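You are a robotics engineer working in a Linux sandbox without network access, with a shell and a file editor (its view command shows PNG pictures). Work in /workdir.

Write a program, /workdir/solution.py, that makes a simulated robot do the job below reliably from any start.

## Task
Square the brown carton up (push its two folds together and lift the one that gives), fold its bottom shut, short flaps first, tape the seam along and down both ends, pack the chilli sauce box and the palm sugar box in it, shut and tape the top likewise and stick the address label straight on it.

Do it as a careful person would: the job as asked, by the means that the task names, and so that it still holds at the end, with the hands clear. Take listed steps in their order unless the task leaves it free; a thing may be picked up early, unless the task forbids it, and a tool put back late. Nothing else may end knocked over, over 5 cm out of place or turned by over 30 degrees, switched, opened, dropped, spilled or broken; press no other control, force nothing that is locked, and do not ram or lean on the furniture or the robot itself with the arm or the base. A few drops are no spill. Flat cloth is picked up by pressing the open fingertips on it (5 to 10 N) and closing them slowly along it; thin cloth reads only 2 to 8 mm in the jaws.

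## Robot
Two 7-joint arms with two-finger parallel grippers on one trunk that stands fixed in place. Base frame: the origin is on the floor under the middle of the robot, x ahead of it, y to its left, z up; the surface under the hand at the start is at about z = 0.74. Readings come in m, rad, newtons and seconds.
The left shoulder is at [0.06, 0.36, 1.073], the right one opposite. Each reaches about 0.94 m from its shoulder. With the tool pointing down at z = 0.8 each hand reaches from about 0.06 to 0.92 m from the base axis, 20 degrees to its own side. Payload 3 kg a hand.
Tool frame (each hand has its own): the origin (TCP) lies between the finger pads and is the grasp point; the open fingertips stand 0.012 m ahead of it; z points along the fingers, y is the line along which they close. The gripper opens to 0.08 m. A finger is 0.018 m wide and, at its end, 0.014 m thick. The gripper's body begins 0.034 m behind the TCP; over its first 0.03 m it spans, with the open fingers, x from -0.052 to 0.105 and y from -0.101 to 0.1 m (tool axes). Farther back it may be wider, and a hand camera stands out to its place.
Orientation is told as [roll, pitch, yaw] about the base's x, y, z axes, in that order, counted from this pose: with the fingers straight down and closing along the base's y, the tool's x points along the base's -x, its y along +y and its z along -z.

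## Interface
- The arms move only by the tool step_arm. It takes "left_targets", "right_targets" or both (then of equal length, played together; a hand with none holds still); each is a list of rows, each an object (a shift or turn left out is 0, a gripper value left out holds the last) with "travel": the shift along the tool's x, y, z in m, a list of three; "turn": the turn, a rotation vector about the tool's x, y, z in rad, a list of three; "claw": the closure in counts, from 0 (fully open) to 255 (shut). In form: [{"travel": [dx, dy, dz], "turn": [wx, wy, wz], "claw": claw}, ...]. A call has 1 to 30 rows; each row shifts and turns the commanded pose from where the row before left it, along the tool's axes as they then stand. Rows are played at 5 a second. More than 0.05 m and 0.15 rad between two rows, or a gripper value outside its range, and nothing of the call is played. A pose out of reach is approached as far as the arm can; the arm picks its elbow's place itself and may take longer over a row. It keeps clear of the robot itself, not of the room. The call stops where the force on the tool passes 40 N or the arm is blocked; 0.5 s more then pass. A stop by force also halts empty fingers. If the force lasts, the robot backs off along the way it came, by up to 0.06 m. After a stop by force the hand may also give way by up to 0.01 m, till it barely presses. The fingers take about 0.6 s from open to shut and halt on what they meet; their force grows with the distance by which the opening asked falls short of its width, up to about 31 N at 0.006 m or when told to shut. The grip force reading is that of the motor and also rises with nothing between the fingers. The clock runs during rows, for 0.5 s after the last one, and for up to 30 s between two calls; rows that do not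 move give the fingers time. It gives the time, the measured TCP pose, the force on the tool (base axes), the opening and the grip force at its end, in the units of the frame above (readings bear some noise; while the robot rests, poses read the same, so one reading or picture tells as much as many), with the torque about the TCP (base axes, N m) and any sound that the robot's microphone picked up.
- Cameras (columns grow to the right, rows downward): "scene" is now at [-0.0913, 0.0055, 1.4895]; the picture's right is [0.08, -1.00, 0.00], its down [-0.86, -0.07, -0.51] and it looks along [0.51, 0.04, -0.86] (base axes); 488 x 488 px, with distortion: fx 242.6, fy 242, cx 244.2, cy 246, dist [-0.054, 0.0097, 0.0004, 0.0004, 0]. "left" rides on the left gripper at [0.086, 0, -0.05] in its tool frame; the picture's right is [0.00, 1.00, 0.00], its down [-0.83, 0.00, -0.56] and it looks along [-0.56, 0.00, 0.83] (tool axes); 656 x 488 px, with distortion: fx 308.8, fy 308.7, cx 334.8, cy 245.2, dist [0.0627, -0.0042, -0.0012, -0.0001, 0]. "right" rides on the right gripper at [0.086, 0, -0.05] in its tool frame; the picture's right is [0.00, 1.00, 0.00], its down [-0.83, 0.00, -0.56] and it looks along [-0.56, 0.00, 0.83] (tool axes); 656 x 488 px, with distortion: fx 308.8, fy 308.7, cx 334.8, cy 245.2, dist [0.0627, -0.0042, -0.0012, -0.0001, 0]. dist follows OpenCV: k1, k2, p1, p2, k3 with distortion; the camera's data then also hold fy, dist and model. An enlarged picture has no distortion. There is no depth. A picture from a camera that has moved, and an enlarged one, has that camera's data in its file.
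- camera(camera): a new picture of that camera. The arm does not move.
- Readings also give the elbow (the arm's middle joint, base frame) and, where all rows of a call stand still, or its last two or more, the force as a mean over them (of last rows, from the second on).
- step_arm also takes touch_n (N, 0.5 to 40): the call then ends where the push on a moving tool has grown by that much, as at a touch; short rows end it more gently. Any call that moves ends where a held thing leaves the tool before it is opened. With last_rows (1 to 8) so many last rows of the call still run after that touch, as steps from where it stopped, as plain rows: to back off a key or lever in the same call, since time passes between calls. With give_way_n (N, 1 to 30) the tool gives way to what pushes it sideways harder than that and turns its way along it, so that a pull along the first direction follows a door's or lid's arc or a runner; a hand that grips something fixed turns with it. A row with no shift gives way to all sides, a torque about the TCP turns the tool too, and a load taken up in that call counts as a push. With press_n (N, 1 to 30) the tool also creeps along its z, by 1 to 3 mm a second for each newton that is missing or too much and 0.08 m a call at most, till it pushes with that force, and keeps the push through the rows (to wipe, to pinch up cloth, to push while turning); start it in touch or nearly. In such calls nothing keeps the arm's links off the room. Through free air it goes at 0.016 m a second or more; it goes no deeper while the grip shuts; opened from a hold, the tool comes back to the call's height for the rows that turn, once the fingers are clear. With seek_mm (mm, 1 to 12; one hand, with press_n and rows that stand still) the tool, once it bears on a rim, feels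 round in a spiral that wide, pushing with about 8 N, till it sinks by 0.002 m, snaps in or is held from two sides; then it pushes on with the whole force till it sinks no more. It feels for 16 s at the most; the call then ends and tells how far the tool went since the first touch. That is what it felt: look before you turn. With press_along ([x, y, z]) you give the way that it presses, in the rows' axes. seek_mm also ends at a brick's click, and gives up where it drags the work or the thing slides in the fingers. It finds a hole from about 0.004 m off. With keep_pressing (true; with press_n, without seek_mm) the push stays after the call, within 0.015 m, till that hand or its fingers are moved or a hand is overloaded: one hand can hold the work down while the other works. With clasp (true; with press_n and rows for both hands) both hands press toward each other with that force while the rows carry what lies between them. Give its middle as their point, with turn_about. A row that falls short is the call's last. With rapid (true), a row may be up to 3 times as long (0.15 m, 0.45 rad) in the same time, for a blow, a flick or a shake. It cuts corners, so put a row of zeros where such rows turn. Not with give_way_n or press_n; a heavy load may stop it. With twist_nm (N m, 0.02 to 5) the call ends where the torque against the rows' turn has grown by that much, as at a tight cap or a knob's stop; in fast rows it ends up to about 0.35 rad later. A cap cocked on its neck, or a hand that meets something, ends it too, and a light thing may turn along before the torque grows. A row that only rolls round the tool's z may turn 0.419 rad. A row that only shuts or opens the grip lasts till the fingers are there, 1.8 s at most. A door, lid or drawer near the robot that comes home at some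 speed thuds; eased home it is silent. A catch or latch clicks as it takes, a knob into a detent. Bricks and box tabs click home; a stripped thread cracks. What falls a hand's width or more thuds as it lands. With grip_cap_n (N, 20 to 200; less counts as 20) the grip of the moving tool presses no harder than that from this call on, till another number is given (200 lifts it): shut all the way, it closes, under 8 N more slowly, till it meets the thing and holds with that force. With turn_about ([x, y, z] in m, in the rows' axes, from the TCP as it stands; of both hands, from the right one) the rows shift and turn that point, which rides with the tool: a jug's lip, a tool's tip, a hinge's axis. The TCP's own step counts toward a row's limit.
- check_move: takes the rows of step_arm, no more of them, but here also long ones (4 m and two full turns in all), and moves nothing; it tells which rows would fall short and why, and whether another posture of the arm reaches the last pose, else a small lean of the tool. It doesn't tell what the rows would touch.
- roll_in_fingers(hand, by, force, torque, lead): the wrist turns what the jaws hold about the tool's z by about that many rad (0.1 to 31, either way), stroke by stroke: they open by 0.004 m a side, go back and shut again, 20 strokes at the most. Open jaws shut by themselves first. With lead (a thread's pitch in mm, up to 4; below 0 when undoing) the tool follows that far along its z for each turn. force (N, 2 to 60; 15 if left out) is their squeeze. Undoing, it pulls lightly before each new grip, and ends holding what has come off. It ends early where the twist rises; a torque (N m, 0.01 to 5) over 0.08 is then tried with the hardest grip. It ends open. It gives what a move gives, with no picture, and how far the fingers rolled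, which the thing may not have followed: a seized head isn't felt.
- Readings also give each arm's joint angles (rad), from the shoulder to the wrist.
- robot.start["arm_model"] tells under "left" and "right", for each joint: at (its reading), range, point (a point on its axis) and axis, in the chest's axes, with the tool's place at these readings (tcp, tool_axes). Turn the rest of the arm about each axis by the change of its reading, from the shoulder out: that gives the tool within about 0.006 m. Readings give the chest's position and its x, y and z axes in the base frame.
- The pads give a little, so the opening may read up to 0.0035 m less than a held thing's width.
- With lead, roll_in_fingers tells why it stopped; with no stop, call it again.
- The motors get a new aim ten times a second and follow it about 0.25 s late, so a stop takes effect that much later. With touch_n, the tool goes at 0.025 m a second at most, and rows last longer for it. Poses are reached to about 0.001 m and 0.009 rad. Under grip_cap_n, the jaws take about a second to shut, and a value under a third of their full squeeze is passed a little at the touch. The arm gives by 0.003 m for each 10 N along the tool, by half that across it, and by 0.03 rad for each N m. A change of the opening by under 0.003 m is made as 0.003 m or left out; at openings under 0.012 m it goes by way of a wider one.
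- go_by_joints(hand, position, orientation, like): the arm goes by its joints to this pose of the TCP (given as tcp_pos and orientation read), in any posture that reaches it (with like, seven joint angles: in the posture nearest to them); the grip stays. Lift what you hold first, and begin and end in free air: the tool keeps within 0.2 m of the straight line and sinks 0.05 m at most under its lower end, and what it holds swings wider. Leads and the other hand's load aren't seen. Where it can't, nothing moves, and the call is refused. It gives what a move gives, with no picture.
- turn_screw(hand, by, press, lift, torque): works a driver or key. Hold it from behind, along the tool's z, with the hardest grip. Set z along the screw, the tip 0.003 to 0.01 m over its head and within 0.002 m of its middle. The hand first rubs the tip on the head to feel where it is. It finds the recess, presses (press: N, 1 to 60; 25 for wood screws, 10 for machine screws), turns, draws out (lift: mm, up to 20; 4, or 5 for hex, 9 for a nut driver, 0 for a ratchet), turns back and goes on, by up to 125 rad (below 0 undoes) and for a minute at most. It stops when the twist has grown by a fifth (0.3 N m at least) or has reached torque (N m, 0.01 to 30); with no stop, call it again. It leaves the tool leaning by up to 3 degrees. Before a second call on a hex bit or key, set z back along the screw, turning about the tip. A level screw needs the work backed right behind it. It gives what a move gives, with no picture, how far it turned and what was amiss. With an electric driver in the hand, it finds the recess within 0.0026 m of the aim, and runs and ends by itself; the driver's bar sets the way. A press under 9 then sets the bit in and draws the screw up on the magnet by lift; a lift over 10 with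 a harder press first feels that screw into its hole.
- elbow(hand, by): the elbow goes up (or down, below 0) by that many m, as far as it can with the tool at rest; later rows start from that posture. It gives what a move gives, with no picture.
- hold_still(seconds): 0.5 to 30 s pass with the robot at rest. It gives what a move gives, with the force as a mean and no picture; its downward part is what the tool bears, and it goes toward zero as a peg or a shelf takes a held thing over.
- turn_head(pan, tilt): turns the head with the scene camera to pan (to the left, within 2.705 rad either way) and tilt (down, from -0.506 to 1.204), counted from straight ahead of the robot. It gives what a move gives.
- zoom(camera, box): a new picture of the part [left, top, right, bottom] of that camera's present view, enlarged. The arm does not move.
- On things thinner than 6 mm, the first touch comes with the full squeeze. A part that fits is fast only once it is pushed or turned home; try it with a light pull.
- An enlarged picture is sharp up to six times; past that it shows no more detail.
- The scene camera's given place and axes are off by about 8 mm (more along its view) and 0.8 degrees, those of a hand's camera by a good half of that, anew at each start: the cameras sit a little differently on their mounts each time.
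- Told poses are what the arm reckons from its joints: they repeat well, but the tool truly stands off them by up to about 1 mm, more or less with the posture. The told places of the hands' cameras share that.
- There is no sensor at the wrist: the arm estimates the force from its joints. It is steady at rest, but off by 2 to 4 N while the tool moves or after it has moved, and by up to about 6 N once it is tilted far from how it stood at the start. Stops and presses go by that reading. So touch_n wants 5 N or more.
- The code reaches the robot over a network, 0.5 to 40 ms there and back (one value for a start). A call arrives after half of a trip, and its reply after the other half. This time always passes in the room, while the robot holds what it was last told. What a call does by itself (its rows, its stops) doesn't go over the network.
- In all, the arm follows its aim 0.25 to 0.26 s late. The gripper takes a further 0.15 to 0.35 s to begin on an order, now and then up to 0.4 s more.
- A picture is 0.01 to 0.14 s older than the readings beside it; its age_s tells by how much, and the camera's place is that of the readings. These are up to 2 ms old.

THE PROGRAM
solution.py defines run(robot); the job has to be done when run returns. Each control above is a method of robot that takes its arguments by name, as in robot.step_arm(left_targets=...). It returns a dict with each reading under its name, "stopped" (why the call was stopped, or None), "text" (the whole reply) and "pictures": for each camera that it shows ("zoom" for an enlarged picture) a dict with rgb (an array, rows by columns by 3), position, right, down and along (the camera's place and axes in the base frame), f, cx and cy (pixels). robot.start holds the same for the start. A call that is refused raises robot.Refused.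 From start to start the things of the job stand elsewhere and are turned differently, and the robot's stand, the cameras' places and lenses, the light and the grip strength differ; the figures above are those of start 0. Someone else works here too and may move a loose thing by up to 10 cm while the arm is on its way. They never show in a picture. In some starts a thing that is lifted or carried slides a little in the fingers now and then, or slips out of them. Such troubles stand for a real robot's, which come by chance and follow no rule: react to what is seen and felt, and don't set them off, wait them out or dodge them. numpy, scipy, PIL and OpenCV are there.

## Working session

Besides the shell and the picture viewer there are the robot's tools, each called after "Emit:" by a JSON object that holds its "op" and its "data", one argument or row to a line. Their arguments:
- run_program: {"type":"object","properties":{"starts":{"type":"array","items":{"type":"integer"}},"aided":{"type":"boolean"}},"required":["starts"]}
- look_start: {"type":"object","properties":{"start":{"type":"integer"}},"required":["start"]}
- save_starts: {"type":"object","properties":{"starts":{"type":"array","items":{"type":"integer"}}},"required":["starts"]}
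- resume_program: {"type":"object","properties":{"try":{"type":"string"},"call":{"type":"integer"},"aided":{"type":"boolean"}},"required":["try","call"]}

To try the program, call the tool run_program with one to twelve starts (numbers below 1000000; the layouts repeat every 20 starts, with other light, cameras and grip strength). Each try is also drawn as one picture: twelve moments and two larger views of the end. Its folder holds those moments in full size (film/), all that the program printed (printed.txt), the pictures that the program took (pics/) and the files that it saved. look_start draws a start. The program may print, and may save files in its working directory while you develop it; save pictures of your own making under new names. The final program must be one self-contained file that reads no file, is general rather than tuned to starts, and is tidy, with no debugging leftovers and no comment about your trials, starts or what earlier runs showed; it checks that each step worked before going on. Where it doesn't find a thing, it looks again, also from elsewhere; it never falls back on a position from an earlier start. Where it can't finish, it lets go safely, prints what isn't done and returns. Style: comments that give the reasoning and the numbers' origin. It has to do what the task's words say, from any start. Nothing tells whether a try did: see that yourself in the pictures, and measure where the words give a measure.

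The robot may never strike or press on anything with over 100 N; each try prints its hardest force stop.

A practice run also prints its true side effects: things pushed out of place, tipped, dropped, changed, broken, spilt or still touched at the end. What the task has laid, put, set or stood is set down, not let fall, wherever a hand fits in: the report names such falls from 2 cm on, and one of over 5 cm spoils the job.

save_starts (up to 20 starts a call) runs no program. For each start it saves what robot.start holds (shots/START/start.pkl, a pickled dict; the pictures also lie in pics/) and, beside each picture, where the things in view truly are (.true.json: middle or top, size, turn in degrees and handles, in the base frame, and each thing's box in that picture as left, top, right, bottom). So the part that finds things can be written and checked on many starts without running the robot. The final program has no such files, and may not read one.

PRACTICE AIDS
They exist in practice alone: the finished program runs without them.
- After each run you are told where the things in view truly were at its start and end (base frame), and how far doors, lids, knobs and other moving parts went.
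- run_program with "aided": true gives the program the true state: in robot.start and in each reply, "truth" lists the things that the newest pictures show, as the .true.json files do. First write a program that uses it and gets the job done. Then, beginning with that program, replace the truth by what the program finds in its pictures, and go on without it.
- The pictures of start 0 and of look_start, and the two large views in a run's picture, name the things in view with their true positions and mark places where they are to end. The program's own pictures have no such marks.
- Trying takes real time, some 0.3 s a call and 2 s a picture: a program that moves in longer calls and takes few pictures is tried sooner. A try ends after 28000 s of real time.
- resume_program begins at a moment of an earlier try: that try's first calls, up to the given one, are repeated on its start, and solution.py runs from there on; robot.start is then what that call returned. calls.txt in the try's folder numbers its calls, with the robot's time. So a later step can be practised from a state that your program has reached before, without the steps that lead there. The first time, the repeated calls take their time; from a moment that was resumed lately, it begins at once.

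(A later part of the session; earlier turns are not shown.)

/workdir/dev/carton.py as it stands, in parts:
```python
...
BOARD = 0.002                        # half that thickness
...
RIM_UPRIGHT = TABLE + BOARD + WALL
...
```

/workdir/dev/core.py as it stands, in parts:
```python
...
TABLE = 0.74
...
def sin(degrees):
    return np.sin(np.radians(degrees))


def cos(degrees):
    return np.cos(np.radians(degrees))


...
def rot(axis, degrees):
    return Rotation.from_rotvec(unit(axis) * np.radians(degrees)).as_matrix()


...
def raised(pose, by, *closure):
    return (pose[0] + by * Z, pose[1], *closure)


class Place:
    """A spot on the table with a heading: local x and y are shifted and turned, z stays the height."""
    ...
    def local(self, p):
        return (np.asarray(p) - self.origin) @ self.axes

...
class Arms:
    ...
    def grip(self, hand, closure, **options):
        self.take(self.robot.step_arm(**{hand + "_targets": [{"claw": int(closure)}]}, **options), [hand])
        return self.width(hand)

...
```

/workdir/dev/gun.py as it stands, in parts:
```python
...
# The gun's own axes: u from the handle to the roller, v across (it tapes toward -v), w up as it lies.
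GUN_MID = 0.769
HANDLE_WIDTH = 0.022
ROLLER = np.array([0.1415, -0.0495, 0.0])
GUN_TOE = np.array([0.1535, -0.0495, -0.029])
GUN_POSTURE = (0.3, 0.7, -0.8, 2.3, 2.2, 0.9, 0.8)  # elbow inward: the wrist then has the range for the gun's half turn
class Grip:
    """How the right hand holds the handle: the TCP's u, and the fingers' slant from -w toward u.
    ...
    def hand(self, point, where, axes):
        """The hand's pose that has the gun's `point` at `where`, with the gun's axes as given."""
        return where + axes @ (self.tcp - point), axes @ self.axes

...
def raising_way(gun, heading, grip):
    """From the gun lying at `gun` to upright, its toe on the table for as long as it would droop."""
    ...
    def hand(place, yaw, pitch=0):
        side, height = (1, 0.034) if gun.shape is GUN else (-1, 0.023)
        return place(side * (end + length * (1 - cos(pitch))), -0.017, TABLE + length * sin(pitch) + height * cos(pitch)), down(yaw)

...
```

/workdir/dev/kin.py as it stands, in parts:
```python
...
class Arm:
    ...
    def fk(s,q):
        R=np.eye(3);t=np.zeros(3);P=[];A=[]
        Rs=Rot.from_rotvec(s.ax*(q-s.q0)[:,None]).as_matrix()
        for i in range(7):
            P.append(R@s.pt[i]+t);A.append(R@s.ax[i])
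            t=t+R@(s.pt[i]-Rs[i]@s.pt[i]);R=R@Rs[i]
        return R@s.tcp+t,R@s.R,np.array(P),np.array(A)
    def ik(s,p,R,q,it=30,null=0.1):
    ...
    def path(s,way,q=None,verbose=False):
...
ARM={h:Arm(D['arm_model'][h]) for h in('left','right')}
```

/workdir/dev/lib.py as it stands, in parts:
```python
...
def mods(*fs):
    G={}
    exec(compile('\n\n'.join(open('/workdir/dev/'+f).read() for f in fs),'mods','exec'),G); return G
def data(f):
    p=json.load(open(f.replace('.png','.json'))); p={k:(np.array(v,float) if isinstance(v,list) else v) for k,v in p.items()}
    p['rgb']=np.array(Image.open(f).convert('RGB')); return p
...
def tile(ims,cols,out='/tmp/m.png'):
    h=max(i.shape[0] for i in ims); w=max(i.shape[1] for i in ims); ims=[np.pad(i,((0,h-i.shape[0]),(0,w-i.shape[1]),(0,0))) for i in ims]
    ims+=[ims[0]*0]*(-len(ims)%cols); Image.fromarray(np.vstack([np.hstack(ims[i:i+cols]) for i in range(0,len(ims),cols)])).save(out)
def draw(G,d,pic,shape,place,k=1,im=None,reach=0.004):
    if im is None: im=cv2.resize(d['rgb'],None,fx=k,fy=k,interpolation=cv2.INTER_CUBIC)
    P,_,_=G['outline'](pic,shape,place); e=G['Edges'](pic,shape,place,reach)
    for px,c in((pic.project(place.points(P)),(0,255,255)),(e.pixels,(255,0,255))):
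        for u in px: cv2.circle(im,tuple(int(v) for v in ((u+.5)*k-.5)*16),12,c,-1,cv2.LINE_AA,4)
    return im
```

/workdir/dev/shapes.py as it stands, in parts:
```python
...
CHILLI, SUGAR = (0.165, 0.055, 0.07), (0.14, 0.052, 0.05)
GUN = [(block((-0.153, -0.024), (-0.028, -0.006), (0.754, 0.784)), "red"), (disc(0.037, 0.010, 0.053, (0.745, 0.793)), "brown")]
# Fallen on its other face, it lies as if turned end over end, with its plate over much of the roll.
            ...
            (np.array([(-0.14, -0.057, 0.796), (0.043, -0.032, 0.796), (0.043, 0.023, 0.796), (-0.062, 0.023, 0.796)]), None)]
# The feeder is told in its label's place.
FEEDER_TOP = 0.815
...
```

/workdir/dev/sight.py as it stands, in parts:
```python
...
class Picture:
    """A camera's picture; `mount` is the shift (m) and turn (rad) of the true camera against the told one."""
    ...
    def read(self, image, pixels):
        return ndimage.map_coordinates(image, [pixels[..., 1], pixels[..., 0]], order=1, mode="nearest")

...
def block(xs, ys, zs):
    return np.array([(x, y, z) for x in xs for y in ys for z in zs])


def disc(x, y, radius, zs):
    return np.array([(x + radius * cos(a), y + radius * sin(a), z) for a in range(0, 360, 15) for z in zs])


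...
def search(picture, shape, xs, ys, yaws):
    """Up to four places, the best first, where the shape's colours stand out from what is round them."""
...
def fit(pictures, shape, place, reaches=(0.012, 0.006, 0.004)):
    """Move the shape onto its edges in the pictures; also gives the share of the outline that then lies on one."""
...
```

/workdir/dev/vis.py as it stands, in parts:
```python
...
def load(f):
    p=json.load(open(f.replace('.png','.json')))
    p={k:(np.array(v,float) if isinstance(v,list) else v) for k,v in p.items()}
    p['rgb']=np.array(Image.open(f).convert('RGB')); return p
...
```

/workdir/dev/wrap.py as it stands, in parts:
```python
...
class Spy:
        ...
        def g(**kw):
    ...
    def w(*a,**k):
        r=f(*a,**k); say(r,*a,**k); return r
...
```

View /tmp/m.png

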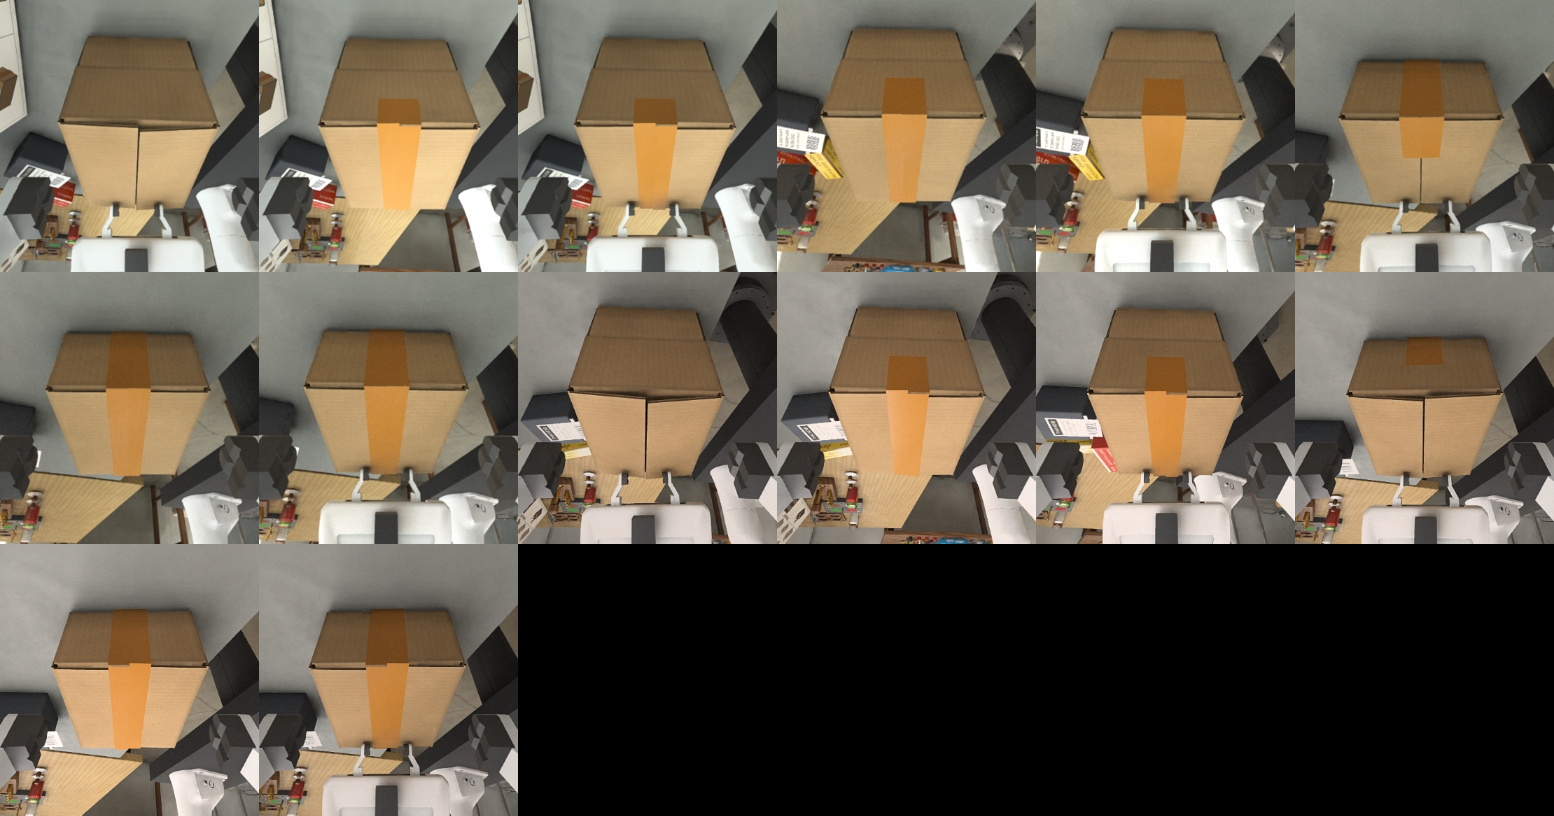

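```bash
cd /workdir/dev; cat > rollset.py <<'E'
import sys,glob,re,numpy as np
for run in sys.argv[1:]:
  for d in sorted(glob.glob('/workdir/runs/'+run+'*')):
    try: L=open(d+'/trace.txt').read().splitlines()
    except: continue
    cur=[];g=''
    for l in L+['']:
        if l.startswith('# grip'): g0=l[7:]
        if ' roll:' in l:
            F=[int(float(v)) for v in re.search(r'F\[(.*?)\]',l).group(1).split()]; w=float(re.search(r' w(0\.\d+)',l).group(1))
            cur.append('%d,%d%s%s%s'%(F[1],F[2],'r'*l.count('rip'),'S'*l.count('snap'),'W'*(w>.0228))+'!'*('stopped' in l)); g=g0 if 'g0' in dir() else ''
        elif cur and 'lay_strip' not in l:
            k=next((i for i,c in enumerate(cur) if 'r' in c),len(cur)); print(d[-12:],g,'|',cur[0],'..',k,' '.join(cur[max(k-2,1):])); cur=[]
E
python3 rollset.py 08 090 | cut -c1-200
```

```text
/082_start24 -0.0947 42.3 | 1,-4r .. 0 0,-3r 1,-2r 0,-2r -1,-4r -4,-2r -6,-3rr -4,-6rr 0,-4rr 0,6r -1,7rr -2,7rrrr 2,-4rS
/082_start24 -0.0950 42.6 | 1,-3r .. 0 -1,-4r 0,-5r 1,-4r 0,-4r 0,-4r -3,-4rr -3,-5r 1,-4rr -2,9r -2,10rr -1,-4rS
088_start210 -0.0964 43.1 | 0,-6r .. 0 -1,-7r 0,-6r 0,-7r -2,-7r -5,-7rr -4,-7rrr -1,-6rr -2,3r -2,3rr -1,3rrrr 0,-5rS
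088_start210 -0.0966 42.3 | 0,-7r .. 0 -1,-6r -1,-6r -2,-6r -2,-6r -2,-6r -1,-6r -4,-5r -5,-6rr -4,-7rrr 0,-6rr -3,-4r -3,8rr 0,-6rS
088_start210 -0.0965 42.7 | 0,-7r .. 0 0,-6r 0,-6r 0,-6r -2,-7r -4,-7r -6,-6rr -5,-8rrr -2,-6rr -2,8r -3,8rr -1,8rrrr 0,-6rS
088_start210 -0.0967 42.7 | 0,-6r .. 0 0,-7r -1,-6r -1,-6r -1,-6r -4,-6r -5,-5rr -4,-7rrr -2,-5rr -1,4r -2,3rr -1,-6rS
090_start200 -0.0977 41.9 | 4,-7r .. 0 0,-8r 0,-9r 0,-9r 0,-10r 0,-9r -2,-9r -2,-9rr -2,-6rr 2,-6r 3,1rr 0,1rr 0,0rrrr 2,-7rS
090_start200 -0.1614 4.5 | 3,-7r .. 0 2,-8r 2,-8r 2,-8r 1,-7r 2,-7r 2,-8r 1,-7r 2,-7r 2,-7r 2,-8r 2,-8r 2,-8r 2,-8r 2,-8r 2,-7r 2,-7r 2,-8r 2,-8r 2,-7r 2,-8r 2,-9r 4,-5r 1,-7r 3,-8r 2,-6r
090_start210 -0.0964 42.8 | 0,-6r .. 0 -1,-6r -1,-6r 0,-6r 0,-6r 0,-6r -2,-6r -4,-6rr -3,-7rr -1,-5rr -3,-4r -8,0rW -2,-2rrS -1,21rr -3,20rr -3,23rrrr -1,-4rS
090_start210 -0.0963 43.3 | 0,-6r .. 0 0,-7r 1,-8r 1,-8r 1,-9r 0,-9r -2,-8r -4,-8rr -5,-8rr -1,-5r -1,-2r -2,5rr 0,-6rS
090_start210 -0.0964 42.7 | 0,-6r .. 0 -1,-7r 0,-8r 0,-8r -1,-8r -1,-7r -1,-6r -4,-7r -6,-7rr -6,-7rr -1,-5rr -4,-2r -9,-1rW -2,-4rr -4,1rrS -7,3rW -3,0rr -6,-5rrrr -10,-7rW -4,-2rrW -1,-7r
090_start210 -0.0976 42.8 | 0,-6r .. 0 -2,-6r -1,-6r -1,-6r -1,-6r -2,-6r -4,-6r -6,-6rr -6,-8rrr -2,-5rr -5,-2r -8,-1rW -2,-4rr -2,19rrS -4,18rr -5,17rrrr 1,-6rS
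090_start210 -0.0964 43.1 | 0,-7r .. 0 -1,-7r 0,-6r 0,-8r -1,-7r -1,-8r -4,-7r -6,-7rr -2,-5rr -1,-4r 0,-3r -2,3rr 0,-5rS
090_start217 -0.0964 42.1 | -4,-5r .. 0 -3,-5r -2,-4r -2,-6r -2,-5r -4,-8r -6,-5r -6,-4r -8,-6rr -7,-4rrr -3,-8rr -4,-3r -3,7rr -4,4rrrr -1,-6rS
090_start217 -0.0957 42.2 | -4,-4r .. 0 -2,-3r -3,-3r -3,-3r -4,-5r -5,-4r -6,-4rr -6,-7rr -2,-6rr -4,7r -6,11rr -2,-4rS
090_start217 -0.0965 42.2 | -3,-4r .. 0 -3,-4r -2,-5r -4,-4r -6,-4rr -4,-4rr -3,-7rr -3,4r -4,7rr -5,8rrrr -4,-6rS
090_start217 -0.0957 42.2 | -3,-6r .. 0 -4,-4r -2,-6r -4,-4r -6,-4r -7,-4rr -6,-2rrr -2,-6rr -4,5r -4,4rr 0,-5rS
```

```bash
cd /workdir/dev; cat > ikset.py <<'E'
from lib import *
from kin import ARM
G=mods('core.py','sight.py','shapes.py','plan.py','eyes.py','carton.py','flaps.py','gun.py'); globals().update({k:v for k,v in G.items() if not k.startswith('__')})
L=pickle.load(open('layouts.pkl','rb')); W=pickle.load(open('works.pkl','rb')); np.set_printoptions(precision=2,suppress=True,linewidth=200)
def way2(gun,carton,grip,px,py):
    toe=gun(*GUN_TOE[:2],TABLE+.0005); a=carton.local(toe); way=[]
    for pitch, swing, back, lift in (
            (0, 0, 0, 0), (10, 0, 0.3, 0), (18, 0.03, 0.7, 0), (26, 0.08, 1, 0), (33, 0.15, 1, 0), (40, 0.23, 1, 0), (48, 0.31, 1, 0), (55, 0.4, 1, 0),
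            (62, 0.48, 1, 0), (69, 0.56, 1, 0.001), (76, 0.68, 1, 0.008), (83, 0.82, 1, 0.02), (90, 1, 1, 0.04)):
        axes = rot(Z, gun.yaw + swing * (carton.yaw + 180 - gun.yaw)) @ rot(Y, pitch); s=np.clip((pitch-18)/50,0,1)
        way.append(grip.hand(GUN_TOE, carton(a[0]+back*(px-a[0]),a[1]+s*(py-a[1]),a[2]+lift), axes))
    return way
def roll(carton,rim,pts): return carton.way([Grip().hand(ROLLER, np.array([0, y, rim + 2 * BOARD + z]),np.column_stack([(0, -sin(lean), -cos(lean)), (0, -cos(lean), sin(lean)), -X])) for y,z,lean in pts])
A=ARM['right']
if __name__=='__main__':
  for i in (0,1,2,6,7,10,12,14,17,19):
    gun=Place(*L[i]['gun']); c=Place(*W[i][1]); print(i,gun,c)
    for name,way in [('old',raising_way(gun,c.yaw,Grip()))]+[(p,way2(gun,c,Grip(),*p)) for p in((0.03,-.25),(0.08,-0.28))]:
        q,e=A.ik(*raised(way[0],.25),np.array(GUN_POSTURE),it=60,null=0)
        w,m,out=A.path([raised(way[0],.1)]+way+roll(c,RIM_UPRIGHT,[(-.166,-.04,-30),(-.14,-.04,-62)]),q)
        print('   ',name,'err %.3f'%w,m,'elbow y max %.2f'%max(A.fk(o[1])[2][3][1] for o in out),'zmin %.2f'%min(A.fk(o[1])[2][3][2] for o in out))
E
python3 ikset.py
```

```text
0 (0.5890, -0.5090, 16.0 deg) (0.4500, -0.0800, 15.0 deg)
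    old err 0.000 [2.02 0.96 1.64 0.37 0.72 0.57 0.8 ] elbow y max -0.25 zmin 1.28
    (0.03, -0.25) err 0.000 [1.66 0.34 0.95 0.31 0.72 0.55 0.39] elbow y max -0.34 zmin 1.10
    (0.08, -0.28) err 0.000 [0.79 0.92 0.89 0.36 0.72 0.45 0.78] elbow y max -0.13 zmin 1.29
1 (0.6950, -0.4850, 22.0 deg) (0.5150, -0.0800, 15.0 deg)
    old err 0.000 [1.95 1.03 1.68 0.56 0.84 0.53 0.79] elbow y max -0.24 zmin 1.27
    (0.03, -0.25) err 0.000 [0.74 0.98 0.98 0.47 0.84 0.41 0.79] elbow y max -0.15 zmin 1.27
    (0.08, -0.28) err 0.090 [1.46 0.54 1.5  0.56 0.44 0.   0.07] elbow y max -0.17 zmin 1.14
2 (0.6939, -0.5267, 10.9 deg) (0.5950, -0.0800, 15.0 deg)
    old err 0.000 [2.12 0.97 1.69 0.56 0.7  0.59 0.71] elbow y max -0.27 zmin 1.27
    (0.03, -0.25) err 0.000 [1.36 0.42 1.51 0.6  0.7  0.4  0.65] elbow y max -0.15 zmin 1.13
    (0.08, -0.28) err 0.000 [1.75 0.82 1.64 0.73 0.7  0.51 0.58] elbow y max -0.17 zmin 1.24
6 (0.7749, -0.5593, 10.0 deg) (0.6050, -0.0900, 20.0 deg)
    old err 0.000 [2.29 0.93 1.79 0.62 0.87 0.66 0.67] elbow y max -0.30 zmin 1.24
    (0.03, -0.25) err 0.000 [1.66 0.87 1.61 0.77 0.87 0.49 0.59] elbow y max -0.17 zmin 1.24
    (0.08, -0.28) err 0.000 [1.88 0.77 1.73 0.96 0.87 0.6  0.51] elbow y max -0.19 zmin 1.22
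7 (0.6480, -0.4330, 4.0 deg) (0.5000, -0.0400, 15.0 deg)
    old err 0.000 [1.78 0.88 1.43 0.37 0.32 0.56 0.39] elbow y max -0.20 zmin 1.27
    (0.03, -0.25) err 0.000 [1.44 0.28 0.94 0.25 0.32 0.49 0.14] elbow y max -0.24 zmin 1.08
    (0.08, -0.28) err 0.000 [0.86 0.43 0.98 0.34 0.32 0.35 0.46] elbow y max -0.12 zmin 1.14
10 (0.6033, -0.6938, 8.9 deg) (0.5250, -0.0800, 15.0 deg)
    old err 0.000 [2.17 0.84 1.69 0.6  0.95 0.81 0.9 ] elbow y max -0.37 zmin 1.23
    (0.03, -0.25) err 0.000 [0.92 0.84 0.87 0.46 0.95 0.29 0.81] elbow y max -0.14 zmin 1.25
    (0.08, -0.28) err 0.000 [1.13 0.34 1.45 0.56 0.95 0.39 0.74] elbow y max -0.16 zmin 1.11
12 (0.5690, -0.5640, 7.0 deg) (0.4350, -0.0800, 15.0 deg)
    old err 0.000 [2.25 0.92 1.69 0.33 0.66 0.65 0.77] elbow y max -0.29 zmin 1.27
    (0.03, -0.25) err 0.092 [1.29 0.6  1.66 0.23 0.45 0.   0.22] elbow y max -0.31 zmin 1.16
    (0.08, -0.28) err 0.000 [0.83 0.86 0.86 0.31 0.66 0.58 0.74] elbow y max -0.12 zmin 1.28
14 (0.5874, -0.6501, -16.3 deg) (0.5000, -0.0800, 15.0 deg)
    old err 0.000 [2.13 0.77 1.68 0.53 0.36 0.65 0.53] elbow y max -0.33 zmin 1.22
    (0.03, -0.25) err 0.000 [0.81 0.76 0.94 0.47 0.36 0.48 0.43] elbow y max -0.10 zmin 1.26
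    (0.08, -0.28) err 0.000 [1.21 0.58 1.   0.37 0.36 0.36 0.35] elbow y max -0.12 zmin 1.18
17 (0.5740, -0.6450, -8.0 deg) (0.4850, -0.1600, 20.0 deg)
    old err 0.000 [2.22 0.81 1.64 0.52 0.52 0.72 0.66] elbow y max -0.35 zmin 1.23
    (0.03, -0.25) err 0.000 [1.07 0.9  0.93 0.49 0.52 0.54 0.57] elbow y max -0.14 zmin 1.28
    (0.08, -0.28) err 0.000 [1.53 0.87 1.44 0.52 0.52 0.5  0.49] elbow y max -0.16 zmin 1.27
19 (0.5220, -0.6240, 13.0 deg) (0.4550, -0.2300, 20.0 deg)
    old err 0.000 [2.27 0.9  1.69 0.44 0.92 0.75 0.88] elbow y max -0.33 zmin 1.26
    (0.03, -0.25) err 0.000 [1.01 0.97 0.88 0.44 0.92 0.6  0.88] elbow y max -0.21 zmin 1.27
    (0.08, -0.28) err 0.000 [1.68 1.06 1.49 0.44 0.92 0.48 0.88] elbow y max -0.23 zmin 1.29
```

```bash
cd /workdir/dev; python3 - <<'E'
import re
s=open('shapes.py').read()
s=s.replace('''# The feeder is told''','''

def gun_on_edge(side, pitch):
    """The gun standing on its handle's end and the roll (`side` 1) or the roller (-1), its plate toward -`side` y."""
    roller = np.vstack([disc(0.1415, -0.0495, 0.012, (0.74, 0.793)), block((0.037,), (-0.04, 0.06), (0.745, 0.793))])
    parts = [(corners - GUN_MID * Z) @ (rot(Y, -pitch) @ rot(X, -90 * side)).T for corners in (GUN[0][0], GUN[1][0], roller)]
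    return [(corners + (TABLE - parts[0][:, 2].min()) * Z, colour) for corners, colour in zip(parts, ("red", "brown", None))]


GUN_ON_ROLL, GUN_ON_ROLLER = gun_on_edge(1, 21), gun_on_edge(-1, 6.5)
GUN_ON_EDGE_ROUGH = [(block((-0.125, -0.045), (-0.015, 0.015), (0.775,)), "red"), (block((0, 0.075), (-0.024, 0.024), (0.835,)), "brown")]
# The feeder is told''').replace('GUN = [(','GUN_MID = 0.769\nGUN = [(')
open('shapes.py','w').write(s)
s=open('gun.py').read().replace('GUN_MID = 0.769\n','');open('gun.py','w').write(s)
E
cat > /tmp/t.py <<'E'
import sys; sys.path.insert(0,'/workdir/dev')
from lib import *
G=mods('core.py','sight.py','shapes.py','plan.py','eyes.py','carton.py','flaps.py','gun.py'); globals().update({k:v for k,v in G.items() if not k.startswith('__')})
d='/workdir/runs/090_start200/'; S=pickle.load(open(d+'state1.pkl','rb')); ims=[]
D=data(d+'pics/289_scene.png'); P=Picture(D,S['mounts']['scene'])
Zd=data(d+'pics/301_zoom.png'); Zp=Picture(Zd,S['mounts']['scene'])
c=search(P,GUN_ON_EDGE_ROUGH,(.3,.8),(-.75,.5),range(-180,180,6)); print(c)
for f,cam in(('289_scene','scene'),('288_zoom','scene'),('299_right','right')):
  D=data(d+'pics/%s.png'%f); P=Picture(D,S['mounts'][cam])
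  for n in('GUN','GUN_OVER','GUN_ON_ROLL','GUN_ON_ROLLER'):
    p,s=fit([P],G[n],c[0]); print(f,n,p,round(s,2))
    if n=='GUN_ON_ROLL' and f!='289_scene': ims.append(draw(G,D,P,G[n],p))
# grips
for f in('187','205','231','261'):
    D=data(d+'pics/%s_right.png'%f); P=Picture(D,S['mounts']['right'])
    Rc=np.array([[0,1,0],[-.83,0,-.56],[-.56,0,.83]]).T; Rc=Rc/np.linalg.norm(Rc,axis=0); R=P.axes@Rc.T; pose=(P.position-R@(0.086,0,-0.05),R)
    r=sorted([fit([P],GUN,Grip(a,sl,pose),(0.015,0.01,0.005,0.003)) for a in(-.095,-.12,-.145) for sl in range(29,60,7)],key=lambda r:-r[1])
    print(f,['%.3f %.0f %.2f'%(g.along,g.slant,s) for g,s in r[:6]]); ims.append(draw(G,D,P,GUN,r[0][0]))
tile(ims,3)
E
rm -f /tmp/m.png; python3 /tmp/t.py
```

```text
[(0.6400, -0.5300, 126.0 deg), (0.7440, -0.6620, -48.0 deg), (0.6280, -0.6940, 162.0 deg), (0.7920, -0.1660, 54.0 deg)]
289_scene GUN (0.6602, -0.5485, 125.0 deg) 0.07
289_scene GUN_OVER (0.7121, -0.5500, 97.3 deg) 0.07
289_scene GUN_ON_ROLL (0.6184, -0.5346, 132.4 deg) 0.21
289_scene GUN_ON_ROLLER (0.6415, -0.5322, 124.1 deg) 0.31
288_zoom GUN (0.6412, -0.5352, 126.2 deg) 0.01
288_zoom GUN_OVER (0.7305, -0.5411, 137.9 deg) 0.08
288_zoom GUN_ON_ROLL (0.6141, -0.5346, 132.4 deg) 0.23
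288_zoom GUN_ON_ROLLER (0.6314, -0.5249, 124.6 deg) 0.29
299_right GUN (0.6400, -0.5300, 126.0 deg) 0.0
299_right GUN_OVER (0.6393, -0.5292, 114.9 deg) 0.0
299_right GUN_ON_ROLL (0.6352, -0.5186, 119.8 deg) 0.11
299_right GUN_ON_ROLLER (0.6377, -0.5421, 125.0 deg) 0.35
187 ['-0.098 42 0.81', '-0.098 42 0.80', '-0.098 42 0.80', '-0.098 42 0.79', '-0.098 42 0.79', '-0.098 42 0.79']
205 ['-0.097 42 0.84', '-0.097 42 0.84', '-0.097 42 0.84', '-0.097 42 0.83', '-0.097 42 0.83', '-0.097 42 0.83']
231 ['-0.162 5 0.66', '-0.162 5 0.66', '-0.162 5 0.66', '-0.162 5 0.66', '-0.176 5 0.51', '-0.090 8 0.35']
261 ['-0.135 39 0.74', '-0.138 40 0.70', '-0.154 42 0.66', '-0.126 37 0.64', '-0.121 39 0.64', '-0.155 39 0.63']
```

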